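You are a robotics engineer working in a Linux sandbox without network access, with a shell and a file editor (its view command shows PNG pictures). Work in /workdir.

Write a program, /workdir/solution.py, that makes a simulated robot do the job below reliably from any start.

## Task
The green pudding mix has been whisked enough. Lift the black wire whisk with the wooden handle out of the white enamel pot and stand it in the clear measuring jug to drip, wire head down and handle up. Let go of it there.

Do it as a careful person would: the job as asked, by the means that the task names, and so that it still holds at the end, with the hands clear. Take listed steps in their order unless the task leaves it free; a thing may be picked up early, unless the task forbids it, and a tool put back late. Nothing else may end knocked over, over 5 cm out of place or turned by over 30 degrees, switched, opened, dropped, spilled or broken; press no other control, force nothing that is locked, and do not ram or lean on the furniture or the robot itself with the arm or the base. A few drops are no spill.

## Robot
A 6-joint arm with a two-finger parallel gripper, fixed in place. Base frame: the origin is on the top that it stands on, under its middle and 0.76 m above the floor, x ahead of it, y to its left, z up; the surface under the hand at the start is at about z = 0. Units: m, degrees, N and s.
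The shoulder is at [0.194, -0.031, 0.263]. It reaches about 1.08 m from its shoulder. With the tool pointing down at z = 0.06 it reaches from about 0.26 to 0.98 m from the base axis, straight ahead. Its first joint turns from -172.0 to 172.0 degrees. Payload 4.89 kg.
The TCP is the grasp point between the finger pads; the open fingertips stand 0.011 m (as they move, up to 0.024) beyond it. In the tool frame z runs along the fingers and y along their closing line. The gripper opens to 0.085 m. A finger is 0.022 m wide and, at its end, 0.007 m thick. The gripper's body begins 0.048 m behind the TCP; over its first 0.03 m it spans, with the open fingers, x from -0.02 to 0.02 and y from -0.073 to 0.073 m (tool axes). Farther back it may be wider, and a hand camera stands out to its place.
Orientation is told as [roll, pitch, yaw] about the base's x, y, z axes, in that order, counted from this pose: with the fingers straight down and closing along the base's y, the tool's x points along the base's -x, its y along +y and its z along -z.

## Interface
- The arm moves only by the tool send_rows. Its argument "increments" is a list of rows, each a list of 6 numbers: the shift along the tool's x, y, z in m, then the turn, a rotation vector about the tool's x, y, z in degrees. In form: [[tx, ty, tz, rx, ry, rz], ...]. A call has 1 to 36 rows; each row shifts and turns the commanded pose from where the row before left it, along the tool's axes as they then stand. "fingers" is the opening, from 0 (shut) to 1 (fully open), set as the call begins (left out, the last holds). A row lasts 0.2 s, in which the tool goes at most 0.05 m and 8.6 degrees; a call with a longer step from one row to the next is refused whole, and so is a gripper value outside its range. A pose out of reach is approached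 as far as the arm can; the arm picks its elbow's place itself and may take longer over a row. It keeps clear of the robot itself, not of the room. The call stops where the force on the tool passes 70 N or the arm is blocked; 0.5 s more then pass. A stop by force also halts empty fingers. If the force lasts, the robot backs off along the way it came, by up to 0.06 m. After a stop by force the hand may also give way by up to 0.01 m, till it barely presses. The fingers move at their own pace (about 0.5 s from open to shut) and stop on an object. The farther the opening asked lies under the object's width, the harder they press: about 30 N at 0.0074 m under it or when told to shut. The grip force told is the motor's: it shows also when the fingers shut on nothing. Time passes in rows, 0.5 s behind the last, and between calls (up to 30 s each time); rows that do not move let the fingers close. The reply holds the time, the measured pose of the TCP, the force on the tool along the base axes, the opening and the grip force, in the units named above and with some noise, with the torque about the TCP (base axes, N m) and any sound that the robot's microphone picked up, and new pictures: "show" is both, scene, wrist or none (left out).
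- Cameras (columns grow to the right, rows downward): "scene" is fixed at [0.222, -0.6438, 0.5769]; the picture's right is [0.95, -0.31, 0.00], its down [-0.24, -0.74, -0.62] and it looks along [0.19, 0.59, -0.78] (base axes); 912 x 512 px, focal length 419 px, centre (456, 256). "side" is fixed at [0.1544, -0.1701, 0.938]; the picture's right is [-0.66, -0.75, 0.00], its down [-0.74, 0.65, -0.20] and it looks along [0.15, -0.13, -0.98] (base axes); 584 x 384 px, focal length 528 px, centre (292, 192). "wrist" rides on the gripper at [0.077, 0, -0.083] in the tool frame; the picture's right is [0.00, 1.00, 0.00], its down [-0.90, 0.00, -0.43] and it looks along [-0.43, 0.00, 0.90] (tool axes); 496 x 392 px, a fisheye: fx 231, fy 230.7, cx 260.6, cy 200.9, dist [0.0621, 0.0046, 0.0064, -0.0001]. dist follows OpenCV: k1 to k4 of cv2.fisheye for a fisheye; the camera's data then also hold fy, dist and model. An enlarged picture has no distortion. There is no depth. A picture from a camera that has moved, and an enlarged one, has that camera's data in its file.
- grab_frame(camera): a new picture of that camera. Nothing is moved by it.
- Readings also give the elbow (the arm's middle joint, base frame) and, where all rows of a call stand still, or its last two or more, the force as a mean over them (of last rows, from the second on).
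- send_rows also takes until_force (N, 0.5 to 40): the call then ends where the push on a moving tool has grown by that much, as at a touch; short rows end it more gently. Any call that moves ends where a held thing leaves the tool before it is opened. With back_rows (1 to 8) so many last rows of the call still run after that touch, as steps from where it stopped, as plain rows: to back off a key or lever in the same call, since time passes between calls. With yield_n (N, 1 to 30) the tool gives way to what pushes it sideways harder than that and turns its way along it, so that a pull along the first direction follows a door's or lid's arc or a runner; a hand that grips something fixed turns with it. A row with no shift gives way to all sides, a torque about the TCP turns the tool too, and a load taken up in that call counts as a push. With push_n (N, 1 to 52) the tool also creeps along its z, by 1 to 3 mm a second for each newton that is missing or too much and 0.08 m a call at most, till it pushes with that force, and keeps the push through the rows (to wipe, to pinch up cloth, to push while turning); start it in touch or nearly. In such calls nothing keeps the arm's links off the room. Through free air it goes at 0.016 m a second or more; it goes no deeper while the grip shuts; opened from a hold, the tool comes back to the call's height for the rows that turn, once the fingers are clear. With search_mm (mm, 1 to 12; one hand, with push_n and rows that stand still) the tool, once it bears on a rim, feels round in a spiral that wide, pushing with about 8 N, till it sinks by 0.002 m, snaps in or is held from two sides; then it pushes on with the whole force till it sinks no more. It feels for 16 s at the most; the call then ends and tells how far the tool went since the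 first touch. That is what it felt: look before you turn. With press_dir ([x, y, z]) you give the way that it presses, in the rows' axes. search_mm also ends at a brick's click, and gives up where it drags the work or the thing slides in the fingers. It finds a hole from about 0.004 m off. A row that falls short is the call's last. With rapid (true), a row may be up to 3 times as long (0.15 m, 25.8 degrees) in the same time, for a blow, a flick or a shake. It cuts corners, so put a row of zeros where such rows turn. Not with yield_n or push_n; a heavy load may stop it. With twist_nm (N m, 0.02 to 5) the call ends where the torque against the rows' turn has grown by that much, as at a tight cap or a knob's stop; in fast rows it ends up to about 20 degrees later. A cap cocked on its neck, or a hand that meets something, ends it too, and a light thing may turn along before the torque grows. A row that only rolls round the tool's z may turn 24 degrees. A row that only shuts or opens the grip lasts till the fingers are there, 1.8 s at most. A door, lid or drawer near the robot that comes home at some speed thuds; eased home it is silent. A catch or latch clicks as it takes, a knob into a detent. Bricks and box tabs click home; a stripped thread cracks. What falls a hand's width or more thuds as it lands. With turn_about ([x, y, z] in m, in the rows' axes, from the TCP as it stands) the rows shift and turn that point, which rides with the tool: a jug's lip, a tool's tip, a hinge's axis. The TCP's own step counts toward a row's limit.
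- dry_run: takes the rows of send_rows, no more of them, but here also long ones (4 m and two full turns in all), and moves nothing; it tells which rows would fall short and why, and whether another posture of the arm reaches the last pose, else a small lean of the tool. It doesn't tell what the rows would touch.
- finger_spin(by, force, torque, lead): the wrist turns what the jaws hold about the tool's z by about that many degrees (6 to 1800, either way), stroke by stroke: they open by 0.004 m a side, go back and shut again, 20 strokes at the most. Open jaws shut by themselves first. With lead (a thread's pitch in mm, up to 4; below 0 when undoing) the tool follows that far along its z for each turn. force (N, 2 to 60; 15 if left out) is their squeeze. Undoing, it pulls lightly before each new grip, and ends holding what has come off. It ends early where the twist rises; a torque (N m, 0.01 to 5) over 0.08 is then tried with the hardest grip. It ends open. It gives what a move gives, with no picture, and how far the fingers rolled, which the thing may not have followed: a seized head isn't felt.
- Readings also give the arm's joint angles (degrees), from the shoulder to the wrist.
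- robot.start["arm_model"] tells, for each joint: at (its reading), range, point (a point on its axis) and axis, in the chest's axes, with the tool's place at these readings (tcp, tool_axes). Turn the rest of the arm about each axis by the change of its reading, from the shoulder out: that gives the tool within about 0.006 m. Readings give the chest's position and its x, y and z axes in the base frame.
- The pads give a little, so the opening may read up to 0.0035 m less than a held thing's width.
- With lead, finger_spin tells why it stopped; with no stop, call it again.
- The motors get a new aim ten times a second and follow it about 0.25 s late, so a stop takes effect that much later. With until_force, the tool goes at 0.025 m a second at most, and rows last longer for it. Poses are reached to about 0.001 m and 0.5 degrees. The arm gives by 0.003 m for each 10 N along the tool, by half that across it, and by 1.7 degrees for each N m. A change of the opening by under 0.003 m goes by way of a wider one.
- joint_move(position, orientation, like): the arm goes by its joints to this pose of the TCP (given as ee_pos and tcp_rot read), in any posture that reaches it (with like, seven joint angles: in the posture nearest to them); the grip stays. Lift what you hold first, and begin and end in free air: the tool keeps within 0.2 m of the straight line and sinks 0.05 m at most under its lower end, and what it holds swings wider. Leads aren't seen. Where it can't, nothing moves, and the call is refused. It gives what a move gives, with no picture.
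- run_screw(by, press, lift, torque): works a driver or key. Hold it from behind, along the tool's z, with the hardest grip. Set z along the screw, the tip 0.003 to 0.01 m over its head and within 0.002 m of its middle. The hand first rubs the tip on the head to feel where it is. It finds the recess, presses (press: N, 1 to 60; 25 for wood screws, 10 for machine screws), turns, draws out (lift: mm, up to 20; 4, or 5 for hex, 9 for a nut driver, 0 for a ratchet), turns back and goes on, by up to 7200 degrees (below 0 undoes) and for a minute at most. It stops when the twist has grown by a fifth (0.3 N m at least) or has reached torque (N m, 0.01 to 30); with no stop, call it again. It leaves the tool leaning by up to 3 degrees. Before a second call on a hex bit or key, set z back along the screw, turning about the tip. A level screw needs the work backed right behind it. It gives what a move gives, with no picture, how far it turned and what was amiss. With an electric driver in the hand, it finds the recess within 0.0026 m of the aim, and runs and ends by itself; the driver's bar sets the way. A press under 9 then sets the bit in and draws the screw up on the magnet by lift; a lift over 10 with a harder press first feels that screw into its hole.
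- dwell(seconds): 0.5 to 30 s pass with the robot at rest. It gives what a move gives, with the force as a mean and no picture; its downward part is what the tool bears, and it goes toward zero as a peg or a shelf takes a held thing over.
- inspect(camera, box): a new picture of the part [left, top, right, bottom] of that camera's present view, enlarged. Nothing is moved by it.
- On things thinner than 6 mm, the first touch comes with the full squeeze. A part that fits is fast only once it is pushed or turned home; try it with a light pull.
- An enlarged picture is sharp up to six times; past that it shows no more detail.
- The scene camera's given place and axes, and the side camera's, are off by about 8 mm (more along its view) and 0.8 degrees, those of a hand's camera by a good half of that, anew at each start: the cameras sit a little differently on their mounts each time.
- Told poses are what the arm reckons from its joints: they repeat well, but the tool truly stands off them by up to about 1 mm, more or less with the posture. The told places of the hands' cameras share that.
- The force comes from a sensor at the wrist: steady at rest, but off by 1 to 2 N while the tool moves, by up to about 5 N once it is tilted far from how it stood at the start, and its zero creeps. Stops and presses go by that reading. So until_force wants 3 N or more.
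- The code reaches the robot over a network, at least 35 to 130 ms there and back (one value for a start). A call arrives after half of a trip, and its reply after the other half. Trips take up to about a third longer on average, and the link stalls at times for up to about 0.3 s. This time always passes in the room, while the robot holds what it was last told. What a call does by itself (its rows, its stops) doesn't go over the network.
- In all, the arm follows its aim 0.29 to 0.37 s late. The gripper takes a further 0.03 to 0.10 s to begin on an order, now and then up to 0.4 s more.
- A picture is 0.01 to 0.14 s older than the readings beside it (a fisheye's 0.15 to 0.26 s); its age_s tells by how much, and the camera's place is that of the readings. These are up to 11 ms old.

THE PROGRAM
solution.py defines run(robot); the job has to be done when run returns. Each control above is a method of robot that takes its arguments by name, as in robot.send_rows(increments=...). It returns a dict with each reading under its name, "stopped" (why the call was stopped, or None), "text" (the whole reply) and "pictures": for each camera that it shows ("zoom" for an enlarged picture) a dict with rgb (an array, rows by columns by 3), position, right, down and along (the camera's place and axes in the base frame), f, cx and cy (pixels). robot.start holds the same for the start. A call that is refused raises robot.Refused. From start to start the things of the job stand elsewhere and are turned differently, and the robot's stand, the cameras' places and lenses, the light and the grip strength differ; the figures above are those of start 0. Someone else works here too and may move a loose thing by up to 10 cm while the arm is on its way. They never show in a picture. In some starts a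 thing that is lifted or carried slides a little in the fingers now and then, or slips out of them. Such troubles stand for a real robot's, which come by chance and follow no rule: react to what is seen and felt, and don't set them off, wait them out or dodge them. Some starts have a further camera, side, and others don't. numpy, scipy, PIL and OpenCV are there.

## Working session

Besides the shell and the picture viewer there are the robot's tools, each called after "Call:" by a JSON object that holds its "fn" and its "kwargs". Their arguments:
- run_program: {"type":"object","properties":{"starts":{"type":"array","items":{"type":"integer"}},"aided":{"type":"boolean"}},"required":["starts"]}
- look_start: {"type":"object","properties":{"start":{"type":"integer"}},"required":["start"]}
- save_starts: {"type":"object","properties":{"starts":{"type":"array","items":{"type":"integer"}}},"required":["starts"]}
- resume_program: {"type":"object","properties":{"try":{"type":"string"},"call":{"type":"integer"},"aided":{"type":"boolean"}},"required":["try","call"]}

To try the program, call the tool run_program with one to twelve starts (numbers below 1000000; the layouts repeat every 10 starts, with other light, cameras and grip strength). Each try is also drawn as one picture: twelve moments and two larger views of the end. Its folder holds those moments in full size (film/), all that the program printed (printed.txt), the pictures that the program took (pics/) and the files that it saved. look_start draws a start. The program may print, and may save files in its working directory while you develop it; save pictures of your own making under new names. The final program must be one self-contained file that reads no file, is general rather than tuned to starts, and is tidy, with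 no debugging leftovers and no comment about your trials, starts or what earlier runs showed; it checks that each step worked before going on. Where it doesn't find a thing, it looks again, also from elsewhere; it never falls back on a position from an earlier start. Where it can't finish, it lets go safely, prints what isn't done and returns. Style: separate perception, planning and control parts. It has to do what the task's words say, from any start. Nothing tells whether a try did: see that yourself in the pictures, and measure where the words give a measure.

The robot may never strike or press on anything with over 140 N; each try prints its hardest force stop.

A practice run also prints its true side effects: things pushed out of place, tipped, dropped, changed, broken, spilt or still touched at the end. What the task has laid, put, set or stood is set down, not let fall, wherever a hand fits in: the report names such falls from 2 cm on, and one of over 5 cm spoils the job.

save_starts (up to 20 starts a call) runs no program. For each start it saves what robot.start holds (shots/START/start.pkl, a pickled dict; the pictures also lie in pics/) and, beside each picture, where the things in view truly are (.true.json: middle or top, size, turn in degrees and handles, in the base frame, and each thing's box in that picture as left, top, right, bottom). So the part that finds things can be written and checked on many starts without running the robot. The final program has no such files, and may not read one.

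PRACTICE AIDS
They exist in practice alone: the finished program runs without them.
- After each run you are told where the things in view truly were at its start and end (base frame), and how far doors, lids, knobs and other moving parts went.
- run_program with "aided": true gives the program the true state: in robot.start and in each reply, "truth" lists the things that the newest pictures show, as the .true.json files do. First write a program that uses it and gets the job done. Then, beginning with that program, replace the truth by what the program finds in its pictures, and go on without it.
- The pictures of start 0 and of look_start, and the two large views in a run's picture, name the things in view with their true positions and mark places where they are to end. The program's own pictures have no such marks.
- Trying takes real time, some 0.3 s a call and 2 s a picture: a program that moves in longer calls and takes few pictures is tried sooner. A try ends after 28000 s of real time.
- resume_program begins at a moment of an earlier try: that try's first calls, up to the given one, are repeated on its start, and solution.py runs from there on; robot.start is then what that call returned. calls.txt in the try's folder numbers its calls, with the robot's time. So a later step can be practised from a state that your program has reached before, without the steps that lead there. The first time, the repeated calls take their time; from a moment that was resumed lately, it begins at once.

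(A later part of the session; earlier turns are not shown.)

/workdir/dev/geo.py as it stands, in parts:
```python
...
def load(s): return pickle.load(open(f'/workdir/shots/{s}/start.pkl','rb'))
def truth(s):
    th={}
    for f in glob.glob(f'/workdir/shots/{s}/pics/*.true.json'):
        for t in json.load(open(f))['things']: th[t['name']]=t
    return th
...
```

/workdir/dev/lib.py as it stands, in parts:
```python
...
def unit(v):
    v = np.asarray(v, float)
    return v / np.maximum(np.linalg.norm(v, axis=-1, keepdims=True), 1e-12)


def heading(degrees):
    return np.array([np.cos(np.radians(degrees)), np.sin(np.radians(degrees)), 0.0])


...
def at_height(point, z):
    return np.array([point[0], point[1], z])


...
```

Call:
{"fn": "run_program", "kwargs": {"starts": [20,21,24,27,29,38], "aided": true}}

```text
start 20: the program ran to its end; ended at 56 s after 34 calls; force stops 0; side effects: none; picture: runs/004_start20/film.png
truly, at the start (base frame, m): whisk middle [0.326, -0.075, 0.083], turned -112.0 degrees; jug top [0.242, -0.437, 0.004], turned -94.0 degrees; lid middle [0.6, -0.085, 0.087], turned -78.0 degrees; yellow pudding cup middle [0.572, -0.2, 0.023], turned -90.0 degrees; agar box flap middle [0.706, -0.09, 0.092], turned to 110.0 degrees (shut 0.0, open 150.0); pandan essence bottle middle [0.6, -0.085, 0.045], turned -78.0 degrees; orange pudding cup middle [0.576, -0.294, 0.023], turned -73.0 degrees; blue pudding cup middle [0.676, -0.22, 0.023], turned -39.0 degrees; empty agar box middle [0.685, -0.09, 0.038], turned -90.0 degrees; agar box flap middle [0.565, 0.06, 0.075], turned to -0.0 degrees (shut 0.0, open 150.0); white pudding cup middle [0.672, -0.314, 0.023], turned -22.0 degrees; lid middle [0.685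, 0.0, 0.064], turned -90.0 degrees; red pudding cup middle [0.572, -0.388, 0.023], turned -56.0 degrees; box of agar powder middle [0.568, 0.06, 0.038], turned -90.0 degrees; salt jar middle [0.685, 0.0, 0.034], turned -90.0 degrees; lid middle [0.665, 0.11, 0.119], turned -90.0 degrees
truly, at the end (base frame, m): whisk middle [0.209, -0.457, 0.141], turned -152.0 degrees; jug top [0.242, -0.437, 0.004], turned -94.0 degrees; measuring jug middle [0.241, -0.452, 0.073], turned -94.0 degrees; lid middle [0.455, -0.745, 0.194], turned -115.0 degrees
truly, parts that move: agar box flap turns from 0 (shut) to 150 (open) degrees: 110 at the start, 110 to 110 on the way, 110 at the end; agar box flap turns from 0 (shut) to 150 (open) degrees: -0 at the start, -0 to -0 on the way, -0 at the end; dial turns from 0 (shut) to 355 (open) degrees: 0 at the start, 0 to 0 on the way, 0 at the end; agar box flap turns from 0 (shut) to 150 (open) degrees: -0 at the start, -0 to -0 on the way, -0 at the end; kitchen scale tare button slides from 0 (shut) to 2 (open) mm: -0 at the start, -0 to -0 on the way, -0 at the end
[]
lifted_wrist None whisk [0.353, -0.042, 0.343] -96.0 68 True jug [0.242, -0.437] -94.0 0 pot [0.33, -0.001, 0.046]
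lifted_scene None whisk [0.353, -0.042, 0.343] -96.0 68 True jug [0.242, -0.437] -94.0 0 pot [0.33, -0.001, 0.046]
   inhand [-0.0136  0.0001 -0.033 ] [-0.373  0.002 -0.928] [ 0.1005 -0.0006  0.2509]
   move True 30.0 [0.1732, -0.477, 0.4526] None [0.3, 0.9, -0.9] 0.0244 []
over_wrist None whisk [0.208, -0.457, 0.341] -150.0 71 True jug [0.242, -0.437] -94.0 0 pot [0.33, -0.001, 0.046]
over_scene None whisk [0.208, -0.457, 0.341] -150.0 71 True jug [0.242, -0.437] -94.0 0 pot [0.33, -0.001, 0.046]
   inhand [-0.0098  0.     -0.033 ] [-0.329 -0.002 -0.944] [0.0908 0.0007 0.2559]
   move True 32.7 [0.2406, -0.438, 0.4422] None [-1.2, -0.7, -2.0] 0.0244 []
upright_wrist None whisk [0.242, -0.437, 0.323] -129.0 90 True jug [0.242, -0.437] -94.0 0 pot [0.33, -0.001, 0.046]
   inhand [-0.0094 -0.0003 -0.0325] [-0.327 -0.003 -0.945] [0.0907 0.0007 0.2567]
   move True 34.8 [0.2407, -0.438, 0.4421] None [-1.0, -0.9, -1.6] 0.0244 []
   move True 38.0 [0.2403, -0.438, 0.3424] None [-0.4, -0.3, -1.6] 0.0244 []
half_wrist None whisk [0.242, -0.437, 0.223] -128.0 89 True jug [0.242, -0.437] -94.0 0 pot [0.33, -0.001, 0.046]
   inhand [-0.0115  0.0009 -0.0316] [-0.342  0.003 -0.94 ] [ 9.330e-02 -1.000e-04  2.559e-01]
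   move True 40.5 [0.2413, -0.4364, 0.2983] None [-0.5, -1.2, -1.6] 0.0244 []
   move False 43.5 [0.2413, -0.4368, 0.2746] stopped in row 12: the force on the tool changed by as much as was asked; the commanded pose now lies on the row's line, as far along as the tool got [-1.0, -1.1, -0.6] 0.0244 []
touch_wrist None whisk [0.242, -0.437, 0.156] 80.0 90 True jug [0.242, -0.437] -94.0 0 pot [0.33, -0.001, 0.046]
   inhand [-0.0112  0.0007 -0.0325] [-0.34   0.005 -0.94 ] [ 0.0929 -0.0008  0.2552]
   move True 45.6 [0.2416, -0.4359, 0.2766] None [-0.8, -0.8, -1.5] 0.0244 []
   move True 48.8 [0.1861, -0.4678, 0.2672] None [0.6, 0.2, -0.9] 0.0244 []
leaned_wrist None whisk [0.216, -0.451, 0.153] -150.0 74 True jug [0.242, -0.437] -94.0 0 pot [0.33, -0.001, 0.046]
   inhand [-0.0098  0.0005 -0.0323] [-0.332  0.003 -0.943] [ 0.0918 -0.0005  0.2563]
   move True 55.7 [0.1903, -0.4651, 0.3772] None [-0.3, -0.1, -0.3] 0.0848 []
end_wrist None whisk [0.209, -0.457, 0.141] -152.0 62 True jug [0.242, -0.437] -94.0 0 pot [0.33, -0.001, 0.046]
end_scene None whisk [0.209, -0.457, 0.141] -152.0 62 True jug [0.242, -0.437] -94.0 0 pot [0.33, -0.001, 0.046]

start 21: the program ran to its end; ended at 54 s after 34 calls; force stops 0; side effects: none; picture: runs/004_start21/film.png
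truly, at the start (base frame, m): whisk middle [0.532, 0.245, 0.083], turned -157.0 degrees; jug top [0.281, 0.285, 0.004], turned -135.0 degrees; enamel pot middle [0.588, 0.295, 0.046], turned -135.0 degrees; lid middle [0.859, 0.011, 0.087], turned -123.0 degrees; spoon middle [0.475, 0.444, 0.009], turned -132.0 degrees; agar box flap middle [0.937, 0.138, 0.075], turned to -0.0 degrees (shut 0.0, open 150.0); measuring jug middle [0.27, 0.275, 0.073], turned -135.0 degrees; yellow pudding cup middle [0.758, -0.051, 0.023], turned -135.0 degrees; pandan essence bottle middle [0.859, 0.011, 0.045], turned -123.0 degrees
truly, at the end (base frame, m): whisk middle [0.282, 0.246, 0.14], turned -91.0 degrees; jug top [0.281, 0.285, 0.004], turned -135.0 degrees; measuring jug middle [0.27, 0.275, 0.073], turned -135.0 degrees; spoon middle [0.475, 0.444, 0.009], turned -132.0 degrees; enamel pot middle [0.588, 0.295, 0.046], turned -135.0 degrees
truly, parts that move: agar box flap turns from 0 (shut) to 150 (open) degrees: -0 at the start, -0 to -0 on the way, -0 at the end
 [-0.3, -0.1, -0.8] 0.0244 []
lifted_wrist None whisk [0.569, 0.245, 0.338] -142.0 54 True jug [0.281, 0.285] -135.0 0 pot [0.588, 0.295, 0.046]
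lifted_scene None whisk [0.569, 0.245, 0.338] -142.0 54 True jug [0.281, 0.285] -135.0 0 pot [0.588, 0.295, 0.046]
   inhand [-0.0221  0.0002 -0.0299] [-0.589 -0.    -0.808] [1.582e-01 2.000e-04 2.173e-01]
   move True 29.3 [0.2806, 0.32, 0.4624] None [-0.4, 0.0, -0.5] 0.0244 []
over_wrist None whisk [0.281, 0.355, 0.353] -90.0 72 True jug [0.281, 0.285] -135.0 0 pot [0.588, 0.295, 0.046]
over_scene None whisk [0.281, 0.355, 0.353] -90.0 72 True jug [0.281, 0.285] -135.0 0 pot [0.588, 0.295, 0.046]
   inhand [-0.0228  0.0004 -0.0306] [-0.588 -0.001 -0.809] [0.157  0.0006 0.217 ]
   move True 31.8 [0.2811, 0.2865, 0.438] None [0.2, 0.9, 0.7] 0.0244 []
upright_wrist None whisk [0.281, 0.287, 0.323] -129.0 90 True jug [0.281, 0.285] -135.0 0 pot [0.588, 0.295, 0.046]
   inhand [-0.0219 -0.0001 -0.031 ] [-0.588 -0.    -0.809] [ 1.579e-01 -1.000e-04  2.165e-01]
   move True 33.8 [0.2814, 0.2847, 0.4385] None [-0.2, 0.8, 0.1] 0.0244 []
   move True 36.9 [0.2814, 0.2847, 0.3385] None [0.0, 0.9, 0.7] 0.0244 []
half_wrist None whisk [0.281, 0.285, 0.223] -118.0 90 True jug [0.281, 0.285] -135.0 0 pot [0.588, 0.295, 0.046]
   inhand [-0.0217 -0.0004 -0.0306] [-0.586 -0.    -0.81 ] [ 0.1577 -0.0004  0.2173]
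   move True 39.1 [0.2819, 0.285, 0.2946] None [-0.1, 0.8, 0.2] 0.0244 []
   move False 42.0 [0.2819, 0.2855, 0.2711] stopped in row 12: the force on the tool changed by as much as was asked; the commanded pose now lies on the row's line, as far along as the tool got [0.4, 0.3, 1.6] 0.0244 []
touch_wrist None whisk [0.282, 0.286, 0.156] -110.0 90 True jug [0.281, 0.285] -135.0 0 pot [0.588, 0.295, 0.046]
   inhand [-0.0218  0.0001 -0.031 ] [-0.586 -0.    -0.81 ] [1.576e-01 1.000e-04 2.169e-01]
   move True 44.0 [0.2818, 0.2854, 0.2727] None [-0.1, 0.0, 0.4] 0.0244 []
   move True 47.1 [0.2811, 0.2236, 0.263] None [0.1, 0.8, -0.2] 0.0244 []
leaned_wrist None whisk [0.281, 0.257, 0.153] -91.0 73 True jug [0.281, 0.285] -135.0 0 pot [0.588, 0.295, 0.046]
   inhand [-0.0227 -0.0008 -0.0305] [-0.593 -0.004 -0.805] [0.1588 0.0003 0.2158]
   move True 53.4 [0.2812, 0.2593, 0.3671] None [-0.4, 0.7, 0.9] 0.0851 []
end_wrist None whisk [0.282, 0.246, 0.14] -91.0 63 True jug [0.281, 0.285] -135.0 0 pot [0.588, 0.295, 0.046]
end_scene None whisk [0.282, 0.246, 0.14] -91.0 63 True jug [0.281, 0.285] -135.0 0 pot [0.588, 0.295, 0.046]

start 24: the program ran to its end; ended at 59 s after 35 calls; force stops 0; side effects: none; picture: runs/004_start24/film.png
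truly, at the start (base frame, m): whisk middle [0.199, -0.579, 0.083], turned 113.0 degrees; jug top [0.079, -0.286, 0.004], turned -8.0 degrees
truly, at the end (base frame, m): whisk middle [0.064, -0.25, 0.141], turned 108.0 degrees; jug top [0.079, -0.286, 0.004], turned -8.0 degrees; measuring jug middle [0.094, -0.288, 0.073], turned -8.0 degrees
truly, parts that move: kitchen scale tare button slides from 0 (shut) to 2 (open) mm: -0 at the start, -0 to -0 on the way, -0 at the end
114] None [0.4, -0.2, -1.9] 0.0245 []
lifted_wrist None whisk [0.208, -0.6, 0.33] 113.0 48 True jug [0.079, -0.286] -8.0 0 pot [0.248, -0.634, 0.046]
lifted_scene None whisk [0.208, -0.6, 0.33] 113.0 48 True jug [0.079, -0.286] -8.0 0 pot [0.248, -0.634, 0.046]
   inhand [-0.0257 -0.     -0.0324] [-0.668 -0.001 -0.744] [0.1786 0.0003 0.1953]
   move True 35.3 [0.0952, -0.3025, 0.4528] None [0.1, -1.6, -1.4] 0.0245 []
over_wrist None whisk [0.124, -0.333, 0.35] 134.0 68 True jug [0.079, -0.286] -8.0 0 pot [0.248, -0.634, 0.046]
over_scene None whisk [0.124, -0.333, 0.35] 134.0 68 True jug [0.079, -0.286] -8.0 0 pot [0.248, -0.634, 0.046]
   inhand [-0.0284  0.0004 -0.0309] [-0.683 -0.003 -0.73 ] [0.1807 0.0012 0.1925]
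   move True 37.9 [0.0794, -0.2863, 0.4336] None [0.6, -2.8, -1.3] 0.0245 []
upright_wrist None whisk [0.079, -0.287, 0.322] -118.0 90 True jug [0.079, -0.286] -8.0 0 pot [0.248, -0.634, 0.046]
   inhand [-0.0281  0.0006 -0.0304] [-0.683 -0.004 -0.73 ] [0.1809 0.0018 0.193 ]
   move True 39.8 [0.08, -0.2864, 0.4347] None [0.1, -2.5, -1.4] 0.0245 []
   move True 42.8 [0.0797, -0.2855, 0.3345] None [-0.3, -2.3, -1.2] 0.0245 []
half_wrist None whisk [0.08, -0.286, 0.223] -126.0 90 True jug [0.079, -0.286] -8.0 0 pot [0.248, -0.634, 0.046]
   inhand [-0.0279 -0.     -0.0307] [-0.683 -0.004 -0.73 ] [0.1811 0.0012 0.1927]
   move True 44.9 [0.0796, -0.2856, 0.2896] None [-0.3, -2.4, -1.0] 0.0245 []
   move False 47.8 [0.0791, -0.2853, 0.2672] stopped in row 12: the force on the tool changed by as much as was asked; the commanded pose now lies on the row's line, as far along as the tool got [0.4, -2.1, 0.3] 0.0245 []
touch_wrist None whisk [0.079, -0.286, 0.156] -118.0 90 True jug [0.079, -0.286] -8.0 0 pot [0.248, -0.634, 0.046]
   inhand [-0.0283  0.0004 -0.0308] [-0.683 -0.004 -0.73 ] [0.1808 0.0016 0.1926]
   move True 49.7 [0.0792, -0.2853, 0.2689] None [-0.2, -2.7, -1.6] 0.0245 []
   move True 52.8 [0.074, -0.2252, 0.2599] None [0.1, -1.7, -1.2] 0.0245 []
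leaned_wrist None whisk [0.077, -0.258, 0.153] 95.0 75 True jug [0.079, -0.286] -8.0 0 pot [0.248, -0.634, 0.046]
   inhand [-0.0249  0.0033 -0.0329] [-0.664  0.018 -0.747] [ 0.1784 -0.0022  0.1957]
   move True 59.2 [0.1239, -0.2527, 0.3539] None [0.2, -1.8, -1.1] 0.0851 []
end_wrist None whisk [0.064, -0.25, 0.141] 108.0 63 True jug [0.079, -0.286] -8.0 0 pot [0.248, -0.634, 0.046]
end_scene None whisk [0.064, -0.25, 0.141] 108.0 63 True jug [0.079, -0.286] -8.0 0 pot [0.248, -0.634, 0.046]

start 27: the program ran to its end; ended at 59 s after 35 calls; force stops 0; side effects: none; picture: runs/004_start27/film.png
truly, at the start (base frame, m): whisk middle [0.219, -0.559, 0.083], turned 113.0 degrees; jug top [0.141, -0.285, 0.004], turned -131.0 degrees; measuring jug middle [0.131, -0.296, 0.073], turned -131.0 degrees; enamel pot middle [0.268, -0.615, 0.046], turned 135.0 degrees; spoon middle [0.417, -0.502, 0.009], turned 138.0 degrees
truly, at the end (base frame, m): whisk middle [0.114, -0.256, 0.149], turned 132.0 degrees; jug top [0.142, -0.286, 0.004], turned -131.0 degrees; measuring jug middle [0.132, -0.297, 0.073], turned -131.0 degrees
.3] 0.0243 []
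lifted_wrist None whisk [0.227, -0.579, 0.331] 113.0 48 True jug [0.141, -0.285] -131.0 0 pot [0.268, -0.615, 0.046]
lifted_scene None whisk [0.227, -0.579, 0.331] 113.0 48 True jug [0.141, -0.285] -131.0 0 pot [0.268, -0.615, 0.046]
   inhand [-0.0266  0.0008 -0.0317] [-0.67   0.001 -0.742] [0.1786 0.0004 0.1954]
   move True 32.5 [0.1583, -0.3005, 0.454] None [0.5, -0.1, -1.0] 0.0243 []
over_wrist None whisk [0.184, -0.328, 0.347] 135.0 73 True jug [0.141, -0.285] -131.0 0 pot [0.268, -0.615, 0.046]
over_scene None whisk [0.184, -0.328, 0.347] 135.0 73 True jug [0.141, -0.285] -131.0 0 pot [0.268, -0.615, 0.046]
   inhand [-0.0207  0.0013 -0.0342] [-0.616  0.002 -0.788] [0.1677 0.0007 0.207 ]
   move True 35.1 [0.1391, -0.2806, 0.4369] None [0.2, -0.8, -0.5] 0.0243 []
upright_wrist None whisk [0.142, -0.285, 0.324] 111.0 89 True jug [0.141, -0.285] -131.0 0 pot [0.268, -0.615, 0.046]
   inhand [-0.0224  0.0001 -0.0334] [-0.624 -0.004 -0.781] [0.1686 0.0014 0.2057]
   move True 37.2 [0.1388, -0.2816, 0.4364] None [-0.4, -0.7, -1.1] 0.0243 []
   move True 40.4 [0.1392, -0.2814, 0.3363] None [0.2, -0.7, -0.8] 0.024 []
half_wrist None whisk [0.143, -0.286, 0.222] -41.0 91 True jug [0.141, -0.285] -131.0 0 pot [0.268, -0.615, 0.046]
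   inhand [-0.0215  0.0008 -0.0323] [-0.635  0.003 -0.773] [ 0.1728 -0.      0.2041]
   move True 42.8 [0.1391, -0.2814, 0.2923] None [-0.2, -0.4, -0.3] 0.024 []
   move False 45.7 [0.1395, -0.281, 0.2704] stopped in row 12: the force on the tool changed by as much as was asked; the commanded pose now lies on the row's line, as far along as the tool got [-0.7, -0.2, 0.5] 0.024 []
touch_wrist None whisk [0.142, -0.284, 0.156] -46.0 92 True jug [0.141, -0.285] -131.0 0 pot [0.268, -0.615, 0.046]
   inhand [-0.0255  0.0002 -0.0289] [-0.659 -0.002 -0.752] [0.1761 0.0008 0.2013]
   move True 47.9 [0.1393, -0.2808, 0.272] None [-0.1, -0.1, -0.8] 0.024 []
   move True 51.0 [0.096, -0.2376, 0.2626] None [-0.1, -0.6, -0.8] 0.024 []
leaned_wrist None whisk [0.122, -0.266, 0.153] 133.0 77 True jug [0.141, -0.285] -131.0 0 pot [0.268, -0.615, 0.046]
   inhand [-0.0112  0.0008 -0.0381] [-0.578  0.    -0.816] [0.1656 0.0007 0.2117]
   move True 58.2 [0.1256, -0.2671, 0.3639] None [0.5, 0.2, -0.5] 0.0853 []
end_wrist None whisk [0.114, -0.256, 0.149] 132.0 71 True jug [0.142, -0.286] -131.0 0 pot [0.268, -0.615, 0.046]
end_scene None whisk [0.114, -0.256, 0.149] 132.0 71 True jug [0.142, -0.286] -131.0 0 pot [0.268, -0.615, 0.046]

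start 29: the program ran to its end; ended at 56 s after 34 calls; force stops 0; side effects: none; picture: runs/004_start29/film.png
truly, at the start (base frame, m): whisk middle [0.15, 0.383, 0.083], turned -22.0 degrees; jug top [0.52, 0.192, 0.004], turned -119.0 degrees; enamel pot middle [0.076, 0.387, 0.046], turned 0.0 degrees; measuring jug middle [0.513, 0.179, 0.073], turned -119.0 degrees; orange pudding cup middle [0.294, 0.576, 0.023], turned 17.0 degrees; red pudding cup middle [0.388, 0.572, 0.023], turned 34.0 degrees; yellow pudding cup middle [0.2, 0.572, 0.023], turned 0.0 degrees; lid middle [0.085, 0.6, 0.087], turned 12.0 degrees; spoon middle [0.05, 0.202, 0.009], turned 3.0 degrees; pandan essence bottle middle [0.085, 0.6, 0.045], turned 12.0 degrees; white pudding cup middle [0.314, 0.672, 0.023], turned 68.0 degrees; blue pudding cup middle [0.22, 0.676, 0.023], turned 51.0 degrees; dial middle [0.62, 0.535, 0.048], turned to 0.0 degrees (shut 0.0, open 355.0)
truly, at the end (base frame, m): whisk middle [0.543, 0.17, 0.156], turned -45.0 degrees; jug top [0.524, 0.187, 0.004], turned -120.0 degrees; measuring jug middle [0.517, 0.174, 0.073], turned -120.0 degrees; lid middle [0.745, 0.455, 0.194], turned -25.0 degrees; kitchen scale middle [0.735, 0.24, 0.009], turned 0.0 degrees; kitchen scale tare button middle [0.79, 0.154, 0.019], slid to -0.0 (shut 0.0, open 0.002)
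truly, parts that move: dial turns from 0 (shut) to 355 (open) degrees: 0 at the start, 0 to 0 on the way, 0 at the end; kitchen scale tare button slides from 0 (shut) to 2 (open) mm: -0 at the start, -0 to -0 on the way, -0 at the end; agar box flap turns from 0 (shut) to 150 (open) degrees: 110 at the start, 110 to 110 on the way, 110 at the end; agar box flap turns from 0 (shut) to 150 (open) degrees: -0 at the start, -0 to -0 on the way, -0 at the end; agar box flap turns from 0 (shut) to 150 (open) degrees: -0 at the start, -0 to -0 on the way, -0 at the end
.6 [0.1608, 0.4058, 0.4525] None [0.4, -0.4, -0.8] 0.0244 []
lifted_wrist None whisk [0.11, 0.413, 0.349] -7.0 64 True jug [0.52, 0.192] -119.0 0 pot [0.076, 0.387, 0.046]
lifted_scene None whisk [0.11, 0.413, 0.349] -7.0 64 True jug [0.52, 0.192] -119.0 0 pot [0.076, 0.387, 0.046]
   inhand [-0.0156  0.001  -0.034 ] [-0.437  0.002 -0.9  ] [0.1181 0.0005 0.2412]
   move True 30.1 [0.5857, 0.125, 0.453] None [-0.2, -0.2, -0.8] 0.0244 []
over_wrist None whisk [0.55, 0.161, 0.348] -45.0 64 True jug [0.52, 0.192] -119.0 0 pot [0.076, 0.387, 0.046]
over_scene None whisk [0.55, 0.161, 0.348] -45.0 64 True jug [0.52, 0.192] -119.0 0 pot [0.076, 0.387, 0.046]
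   inhand [-0.0165  0.0002 -0.0325] [-0.442 -0.001 -0.897] [0.1186 0.0004 0.2421]
   move True 32.9 [0.5194, 0.1924, 0.4406] None [0.5, -0.9, -1.0] 0.0244 []
upright_wrist None whisk [0.524, 0.19, 0.319] 138.0 93 True jug [0.52, 0.192] -119.0 0 pot [0.076, 0.387, 0.046]
   inhand [-0.0253  0.002  -0.0224] [-0.485  0.004 -0.875] [0.123  0.0007 0.2453]
   move True 34.9 [0.5106, 0.1993, 0.4455] None [0.6, -1.1, -1.3] 0.0244 []
   move True 38.0 [0.5111, 0.1994, 0.3447] None [-0.1, -1.3, -0.9] 0.0244 []
half_wrist None whisk [0.52, 0.192, 0.224] 136.0 96 True jug [0.52, 0.192] -119.0 0 pot [0.076, 0.387, 0.046]
   inhand [-0.0393  0.0014 -0.0142] [-0.574  0.003 -0.819] [0.1362 0.0004 0.2365]
   move True 40.4 [0.502, 0.2092, 0.2978] None [-0.4, -0.8, -0.6] 0.0244 []
   move False 43.7 [0.5029, 0.2089, 0.2716] stopped in row 14: the force on the tool changed by as much as was asked; the commanded pose now lies on the row's line, as far along as the tool got [0.0, -1.1, 0.1] 0.0244 []
touch_wrist None whisk [0.52, 0.193, 0.153] 135.0 101 True jug [0.523, 0.191] -120.0 0 pot [0.076, 0.387, 0.046]
   inhand [-0.0611  0.0008  0.0044] [-0.721 -0.    -0.693] [0.1593 0.0008 0.2165]
   move True 45.7 [0.503, 0.2087, 0.2731] None [0.2, -1.2, -1.0] 0.0244 []
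   move True 48.8 [0.5488, 0.1627, 0.2785] None [-1.2, -1.0, 15.4] 0.0244 []
leaned_wrist None whisk [0.543, 0.17, 0.157] -45.0 86 True jug [0.523, 0.19] -120.0 4 pot [0.076, 0.387, 0.046]
   inhand [-0.0112  0.0012 -0.0291] [-0.381  0.003 -0.925] [1.054e-01 1.000e-04 2.538e-01]
   move True 56.0 [0.524, 0.1868, 0.3758] None [0.2, -1.3, -0.1] 0.0853 []
end_wrist None whisk [0.543, 0.17, 0.156] -45.0 86 True jug [0.524, 0.187] -120.0 0 pot [0.076, 0.387, 0.046]
end_scene None whisk [0.543, 0.17, 0.156] -45.0 86 True jug [0.524, 0.187] -120.0 0 pot [0.076, 0.387, 0.046]

start 38: the program ran to its end; ended at 55 s after 34 calls; force stops 0; side effects: none; picture: runs/004_start38/film.png
truly, at the start (base frame, m): whisk middle [0.499, 0.279, 0.083], turned -157.0 degrees; jug top [0.296, 0.133, 0.004], turned -126.0 degrees; orange pudding cup middle [0.694, -0.12, 0.023], turned -118.0 degrees; yellow pudding cup middle [0.758, -0.051, 0.023], turned -135.0 degrees; red pudding cup middle [0.625, -0.184, 0.023], turned -101.0 degrees; lid middle [0.859, 0.011, 0.087], turned -123.0 degrees; lid middle [0.583, -0.364, 0.201], turned -135.0 degrees; white pudding cup middle [0.748, -0.202, 0.023], turned -67.0 degrees; blue pudding cup middle [0.817, -0.138, 0.023], turned -84.0 degrees; pandan essence bottle middle [0.859, 0.011, 0.045], turned -123.0 degrees; agar box flap middle [0.931, -0.068, 0.092], turned to 110.0 degrees (shut 0.0, open 150.0); purple pudding cup middle [0.685, -0.271, 0.023], turned -50.0 degrees; long life milk carton middle [0.583, -0.364, 0.102], turned -135.0 degrees; empty agar box middle [0.916, -0.053, 0.038], turned -135.0 degrees; agar box flap middle [0.937, 0.138, 0.075], turned to -0.0 degrees (shut 0.0, open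 150.0); lid middle [0.979, 0.011, 0.064], turned -135.0 degrees
truly, at the end (base frame, m): whisk middle [0.268, 0.104, 0.146], turned -135.0 degrees; jug top [0.296, 0.133, 0.004], turned -126.0 degrees; measuring jug middle [0.287, 0.122, 0.073], turned -126.0 degrees
truly, parts that move: agar box flap turns from 0 (shut) to 150 (open) degrees: 110 at the start, 110 to 110 on the way, 110 at the end; agar box flap turns from 0 (shut) to 150 (open) degrees: -0 at the start, -0 to -0 on the way, -0 at the end
09] None [-0.3, 0.0, -0.7] 0.0244 []
lifted_wrist None whisk [0.535, 0.278, 0.338] -142.0 55 True jug [0.296, 0.133] -126.0 0 pot [0.554, 0.328, 0.046]
lifted_scene None whisk [0.535, 0.278, 0.338] -142.0 55 True jug [0.296, 0.133] -126.0 0 pot [0.554, 0.328, 0.046]
   inhand [-0.0199  0.0001 -0.0324] [-0.574  0.001 -0.819] [ 1.556e-01 -2.000e-04  2.182e-01]
   move True 29.6 [0.284, 0.1218, 0.4599] None [0.7, 0.4, -1.0] 0.0244 []
over_wrist None whisk [0.31, 0.148, 0.351] -135.0 72 True jug [0.296, 0.133] -126.0 0 pot [0.554, 0.328, 0.046]
over_scene None whisk [0.31, 0.148, 0.351] -135.0 72 True jug [0.296, 0.133] -126.0 0 pot [0.554, 0.328, 0.046]
   inhand [-0.0209 -0.0001 -0.0318] [-0.581  0.001 -0.814] [ 0.1568 -0.0003  0.2173]
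   move True 32.2 [0.2944, 0.132, 0.4384] None [0.5, 0.0, -0.4] 0.0244 []
upright_wrist None whisk [0.296, 0.134, 0.323] -124.0 89 True jug [0.296, 0.133] -126.0 0 pot [0.554, 0.328, 0.046]
   inhand [-0.0218  0.0001 -0.0306] [-0.592  0.    -0.806] [ 0.1593 -0.      0.216 ]
   move True 34.2 [0.2953, 0.1325, 0.4387] None [0.3, 0.4, -1.1] 0.0244 []
   move True 37.4 [0.2948, 0.1324, 0.3381] None [0.6, 0.7, -0.6] 0.0244 []
half_wrist None whisk [0.295, 0.133, 0.223] 68.0 90 True jug [0.296, 0.133] -126.0 0 pot [0.554, 0.328, 0.046]
   inhand [-0.0218 -0.0003 -0.031 ] [-0.588  0.    -0.809] [ 0.158  -0.0003  0.2166]
   move True 39.7 [0.2951, 0.1322, 0.2933] None [1.0, 0.6, -0.4] 0.0244 []
   move False 42.4 [0.2956, 0.1321, 0.2731] stopped in row 11: the force on the tool changed by as much as was asked; the commanded pose now lies on the row's line, as far along as the tool got [0.7, 1.0, 1.5] 0.0244 []
touch_wrist None whisk [0.297, 0.134, 0.156] 39.0 90 True jug [0.296, 0.133] -126.0 0 pot [0.554, 0.328, 0.046]
   inhand [-0.0193 -0.0004 -0.0304] [-0.589 -0.001 -0.808] [0.161  0.     0.2169]
   move True 44.5 [0.2952, 0.1329, 0.275] None [0.6, 0.5, -1.2] 0.0244 []
   move True 47.6 [0.2512, 0.0882, 0.2657] None [0.8, 0.7, -0.2] 0.0244 []
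leaned_wrist None whisk [0.277, 0.114, 0.154] -135.0 74 True jug [0.296, 0.133] -126.0 0 pot [0.554, 0.328, 0.046]
   inhand [-0.0171 -0.0001 -0.0315] [-0.578 -0.001 -0.816] [0.1598 0.0004 0.2182]
   move True 54.5 [0.2764, 0.1136, 0.3693] None [-0.1, 0.3, -0.7] 0.0853 []
end_wrist None whisk [0.268, 0.104, 0.146] -135.0 68 True jug [0.296, 0.133] -126.0 0 pot [0.554, 0.328, 0.046]
end_scene None whisk [0.268, 0.104, 0.146] -135.0 68 True jug [0.296, 0.133] -126.0 0 pot [0.554, 0.328, 0.046]
```

```bash
cd /workdir; cat > dev/p1_view.py <<'E'


# ---------------------------------------------------------------------------------------
# Perception
# ---------------------------------------------------------------------------------------

class View:
    """One picture with its camera: pinhole, or fisheye if it has distortion terms."""

    def __init__(self, picture):
        self.rgb = np.asarray(picture["rgb"], np.float32)
        self.position = np.asarray(picture["position"], float)
        self.axes = unit([picture["right"], picture["down"], picture["along"]])
        self.focal = np.array([picture["f"], picture.get("fy") or picture["f"]])
        self.centre = np.array([picture["cx"], picture["cy"]])
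        self.dist = picture.get("dist") if picture.get("model") == "fisheye" else None
        self.size = np.array(self.rgb.shape[1::-1])

    def _bent(self, angle):
        return angle * np.polyval([*self.dist[::-1], 1.0], angle * angle)

    def project(self, points):
        """Pixel (column, row) of each point; far outside the picture for those behind it."""
        local = (points - self.position) @ self.axes.T
        across, depth = local[..., :2], local[..., 2:]
        if self.dist is None:
            plane = across / np.maximum(depth, 1e-4)
        else:
            off = np.maximum(np.linalg.norm(across, axis=-1, keepdims=True), 1e-9)
            plane = across / off * self._bent(np.minimum(np.arctan2(off, depth), 1.6))
        return plane * self.focal + self.centre

    def rays(self, pixels):
        plane = (np.asarray(pixels, float) - self.centre) / self.focal
        if self.dist is not None:
            off = np.maximum(np.linalg.norm(plane, axis=-1, keepdims=True), 1e-9)
            angles = np.linspace(0.0, 1.5, 200)
            plane = plane / off * np.tan(np.interp(off, self._bent(angles), angles))
        return unit(np.concatenate([plane, np.ones_like(plane[..., :1])], axis=-1) @ self.axes)

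    def on_plane(self, pixels, z):
        rays = self.rays(pixels)
        return self.position + rays * (z - self.position[2]) / np.minimum(rays[..., 2:], -1e-6)

    def pixel_size(self, point):
        return np.linalg.norm(point - self.position, axis=-1) / self.focal[0]
E
cat > dev/data.py <<'E'
import pickle,glob,json,numpy as np,os
def frames(pattern):
    for f in sorted(glob.glob('/workdir/runs/'+pattern+'.pkl')):
        d=pickle.load(open(f,'rb'));yield f,d
E
cat dev/p0_head.py dev/p1_view.py dev/p2_plan.py > dev/lib.py
cat > /tmp/t.py <<'E'
import sys;sys.path.insert(0,'/workdir/dev')
from lib import *
from data import *
tiles=[]
def rect(v,c,z,yaw,half=.12,n=400):
    a=np.linspace(-half,half,n);X,Y=np.meshgrid(a,-a)
    P=at_height(c,z)+X[...,None]*heading(yaw)+Y[...,None]*heading(yaw+90)
    uv=v.project(P).astype(np.float32);im=cv2.remap(v.rgb,uv[...,0]-.5,uv[...,1]-.5,cv2.INTER_CUBIC).clip(0,255).astype(np.uint8)
    return im
def circ(im,r,half=.12,n=400):
    for a in np.arange(0,360,10): cv2.circle(im,(int(round(199.5+r/half*199.5*np.cos(np.radians(a)))),int(round(199.5+r/half*199.5*np.sin(np.radians(a))))),1,(255,0,0),-1)
    return im
L=[d for f,d in frames('003_start3/00*')]+[d for f,d in frames('002_start6/01*')]+[d for f,d in frames('004_start2[01]/*vjug_wrist')]
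for z,r in ((.145,.059),(.002,.046)):
  row=[]
  for d in L:
    v=View(list(d['pictures'].values())[0]);j=d['known']['jug']
    row.append(circ(rect(v,j['top'],z,j['yaw']+180),r))
  tiles.append(np.hstack(row))
cv2.imwrite('/workdir/m.png',np.vstack(tiles)[...,::-1])
E
python3 /tmp/t.py
```

```text
(no output)
```

View /workdir/m.png

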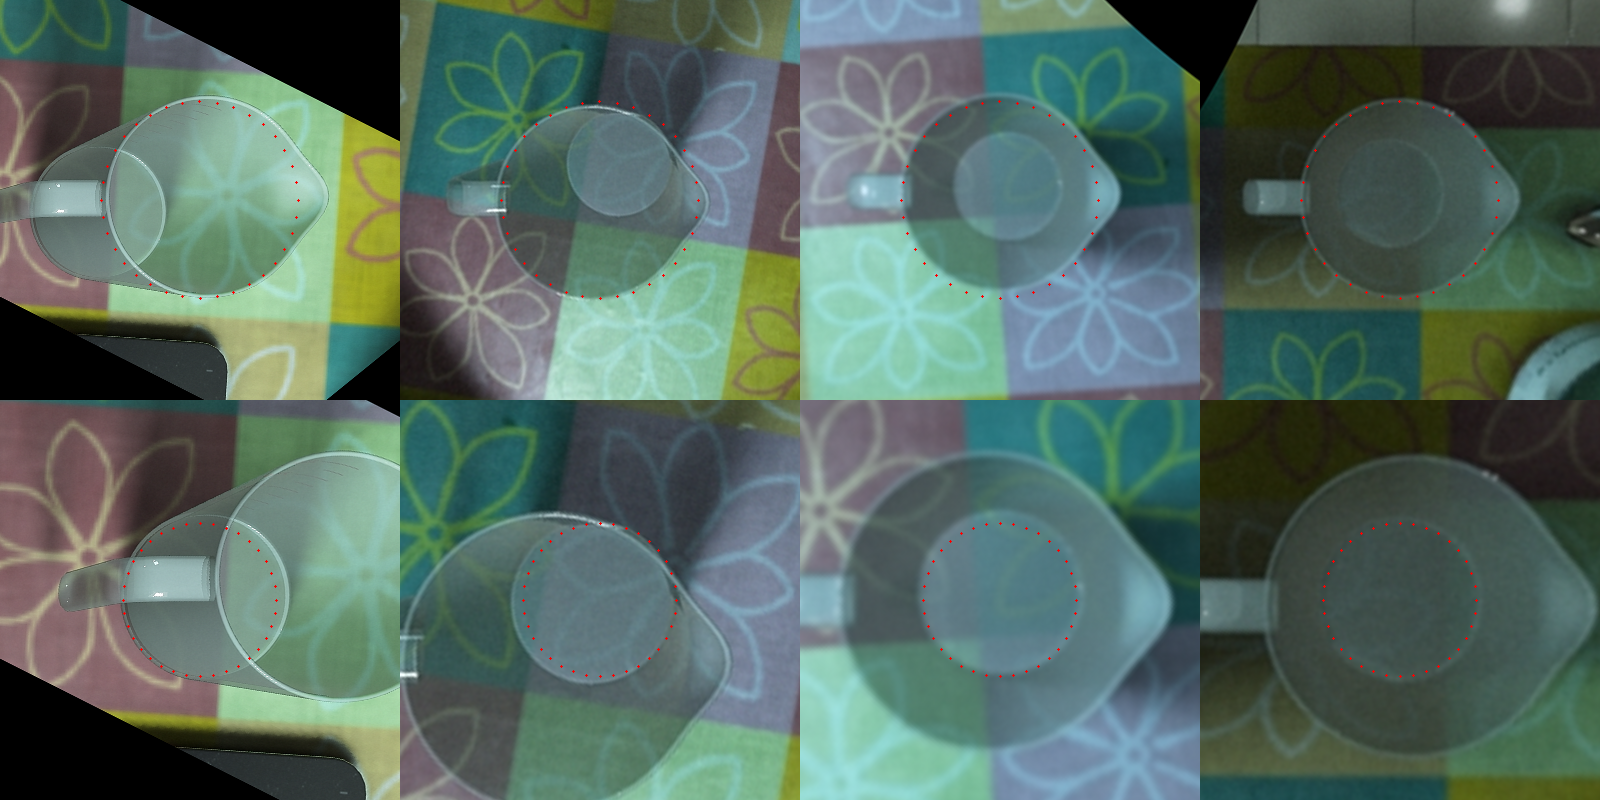

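Call:
{"fn": "save_starts", "kwargs": {"starts": [40,41,42,43,44,45,46,47,48,49,50,51,52,53,54,55,56,57,58,59]}}

```text
shots/40: start.pkl, pics/000_scene.true.json, pics/000_wrist.true.json, pics/000_side.true.json
shots/41: start.pkl, pics/000_scene.true.json, pics/000_wrist.true.json, pics/000_side.true.json
shots/42: start.pkl, pics/000_scene.true.json, pics/000_wrist.true.json, pics/000_side.true.json
shots/43: start.pkl, pics/000_scene.true.json, pics/000_wrist.true.json, pics/000_side.true.json
shots/44: start.pkl, pics/000_scene.true.json, pics/000_wrist.true.json, pics/000_side.true.json
shots/45: start.pkl, pics/000_scene.true.json, pics/000_wrist.true.json, pics/000_side.true.json
shots/46: start.pkl, pics/000_scene.true.json, pics/000_wrist.true.json, pics/000_side.true.json
shots/47: start.pkl, pics/000_scene.true.json, pics/000_wrist.true.json, pics/000_side.true.json
shots/48: start.pkl, pics/000_scene.true.json, pics/000_wrist.true.json, pics/000_side.true.json
shots/49: start.pkl, pics/000_scene.true.json, pics/000_wrist.true.json, pics/000_side.true.json
shots/50: start.pkl, pics/000_scene.true.json, pics/000_wrist.true.json, pics/000_side.true.json
shots/51: start.pkl, pics/000_scene.true.json, pics/000_wrist.true.json, pics/000_side.true.json
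shots/52: start.pkl, pics/000_scene.true.json, pics/000_wrist.true.json, pics/000_side.true.json
shots/53: start.pkl, pics/000_scene.true.json, pics/000_wrist.true.json, pics/000_side.true.json
shots/54: start.pkl, pics/000_scene.true.json, pics/000_wrist.true.json, pics/000_side.true.json
shots/55: start.pkl, pics/000_scene.true.json, pics/000_wrist.true.json, pics/000_side.true.json
shots/56: start.pkl, pics/000_scene.true.json, pics/000_wrist.true.json, pics/000_side.true.json
shots/57: start.pkl, pics/000_scene.true.json, pics/000_wrist.true.json, pics/000_side.true.json
shots/58: start.pkl, pics/000_scene.true.json, pics/000_wrist.true.json, pics/000_side.true.json
shots/59: start.pkl, pics/000_scene.true.json, pics/000_wrist.true.json, pics/000_side.true.json
```

```bash
cd /workdir; sed -i 's/^JUG_RIM_RADIUS = .*/JUG_RIM_RADIUS = 0.0595/; s/^JUG_BASE_RADIUS = .*/JUG_BASE_RADIUS = 0.0495/' dev/p0_head.py
cat >> dev/data.py <<'E'
def shots():
    from geo import load,truth
    for s in sorted(int(x) for x in os.listdir('/workdir/shots')):
        d=load(s);d['known']=truth(s);d['tag']='start';yield f'shot{s}',d
E
cat dev/p0_head.py dev/p1_view.py dev/p2_plan.py > dev/lib.py
cat > /tmp/t.py <<'E'
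import sys;sys.path.insert(0,'/workdir/dev')
from lib import *
from data import *
np.set_printoptions(precision=2,suppress=True,linewidth=200)
def samp(im,uv):
    uv=uv.astype(np.float32).reshape(1,-1,2);return cv2.remap(im,uv[...,0]-.5,uv[...,1]-.5,cv2.INTER_LINEAR)[0]
a=np.radians(np.arange(0,360,3.));ring=np.stack([np.cos(a),np.sin(a),0*a],1)
for f,d in list(frames('004*/*vjug_wrist'))+list(frames('004*/*over_wrist')):
    v=View(d['pictures']['wrist']);c=at_height(d['known']['jug']['top'],.145)
    im=cv2.GaussianBlur(v.rgb,(0,0),.7)
    best=None
    for dx in np.arange(-.012,.012,.001):
      for dy in np.arange(-.012,.012,.001):
        o=samp(im,v.project(c+[dx,dy,0]+ring*.063));i=samp(im,v.project(c+[dx,dy,0]+ring*.055))
        s=np.clip(np.log((np.ptp(o,axis=1)+3)/(np.ptp(i,axis=1)+3)),-.4,.4).mean()
        if best is None or s>best[0]: best=(s,dx,dy,o,i)
    s,dx,dy,o,i=best
    # chroma regression  (i - k o) parallel to white
    res=[]
    for k in np.arange(.3,1,.02):
        g=i-k*o;w=np.median(g/g.sum(1,keepdims=True),0);r=g-g.sum(1,keepdims=True)*w
        res.append((np.median(np.linalg.norm(r,axis=1)),k,w,np.median(g.mean(1))/(1-k)))
    e,k,w,G=min(res,key=lambda r:r[0])
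    px=v.rgb.reshape(-1,3);px=px[px.max(1)>40];sat=np.ptp(px,axis=1)/px.max(1)
    gw=px.mean(0);low=px[sat<np.quantile(sat,.25)].mean(0);br=px[(px.min(1)>np.quantile(px.min(1),.97))].mean(0)
    print(f[-32:-4],round(dx,3),round(dy,3),'k',round(k,2),'res',round(e,1),'G',round(G),'white',w/w[1],'grey',gw/gw[1],'low',low/low[1],'bright',br/br[1],round(px.mean()))
E
python3 /tmp/t.py
```

```text
ns/004_start20/01_vjug_wrist -0.01 -0.007 k 0.82 res 3.9 G 77 white [0.87 1.   1.  ] grey [0.77 1.   0.94] low [0.87 1.   0.99] bright [0.86 1.   1.02] 119
ns/004_start21/01_vjug_wrist -0.005 -0.005 k 0.46 res 1.5 G 72 white [0.77 1.   0.94] grey [0.83 1.   0.86] low [0.92 1.   0.9 ] bright [0.83 1.   0.98] 80
ns/004_start24/01_vjug_wrist -0.012 0.008 k 0.62 res 4.0 G 140 white [0.8 1.  1. ] grey [0.8  1.   0.96] low [0.91 1.   0.95] bright [0.91 1.   1.  ] 124
ns/004_start27/01_vjug_wrist 0.011 0.001 k 0.3 res 5.7 G 115 white [0.8  1.   0.92] grey [0.79 1.   0.93] low [0.9  1.   0.93] bright [0.86 1.   0.98] 124
ns/004_start29/01_vjug_wrist 0.002 -0.004 k 0.38 res 4.3 G 111 white [0.92 1.   0.95] grey [0.86 1.   0.84] low [0.93 1.   0.94] bright [0.95 1.   0.95] 113
ns/004_start38/01_vjug_wrist -0.003 -0.005 k 0.36 res 4.3 G 131 white [0.83 1.   0.99] grey [0.87 1.   0.92] low [0.93 1.   0.98] bright [0.9  1.   1.01] 112
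ns/004_start20/08_over_wrist -0.012 -0.012 k 0.98 res 4.6 G -117 white [0.74 1.   0.93] grey [0.78 1.   0.91] low [0.87 1.   0.96] bright [0.85 1.   0.98] 104
ns/004_start21/08_over_wrist 0.0 0.011 k 0.5 res 3.4 G 60 white [0.85 1.   0.93] grey [0.81 1.   0.88] low [0.88 1.   0.91] bright [0.85 1.   0.98] 88
ns/004_start24/08_over_wrist -0.008 -0.012 k 0.3 res 3.5 G 74 white [0.83 1.   0.98] grey [0.88 1.   0.95] low [0.96 1.   0.99] bright [nan nan nan] 129
ns/004_start27/08_over_wrist 0.001 0.002 k 0.32 res 2.8 G 68 white [0.81 1.   0.94] grey [0.86 1.   0.92] low [0.95 1.   0.97] bright [nan nan nan] 134
ns/004_start29/08_over_wrist 0.001 -0.005 k 0.64 res 3.5 G 60 white [0.95 1.   0.96] grey [0.87 1.   0.84] low [0.93 1.   0.92] bright [0.92 1.   0.94] 108
ns/004_start38/08_over_wrist 0.003 -0.006 k 0.78 res 3.0 G 77 white [0.88 1.   1.02] grey [0.9  1.   0.95] low [0.94 1.   0.98] bright [0.98 1.   1.  ] 113/tmp/t.py:25: RuntimeWarning: Mean of empty slice.
  gw=px.mean(0);low=px[sat<np.quantile(sat,.25)].mean(0);br=px[(px.min(1)>np.quantile(px.min(1),.97))].mean(0)
numpy/_core/_methods.py:136: RuntimeWarning: invalid value encountered in divide
  ret = um.true_divide(
```

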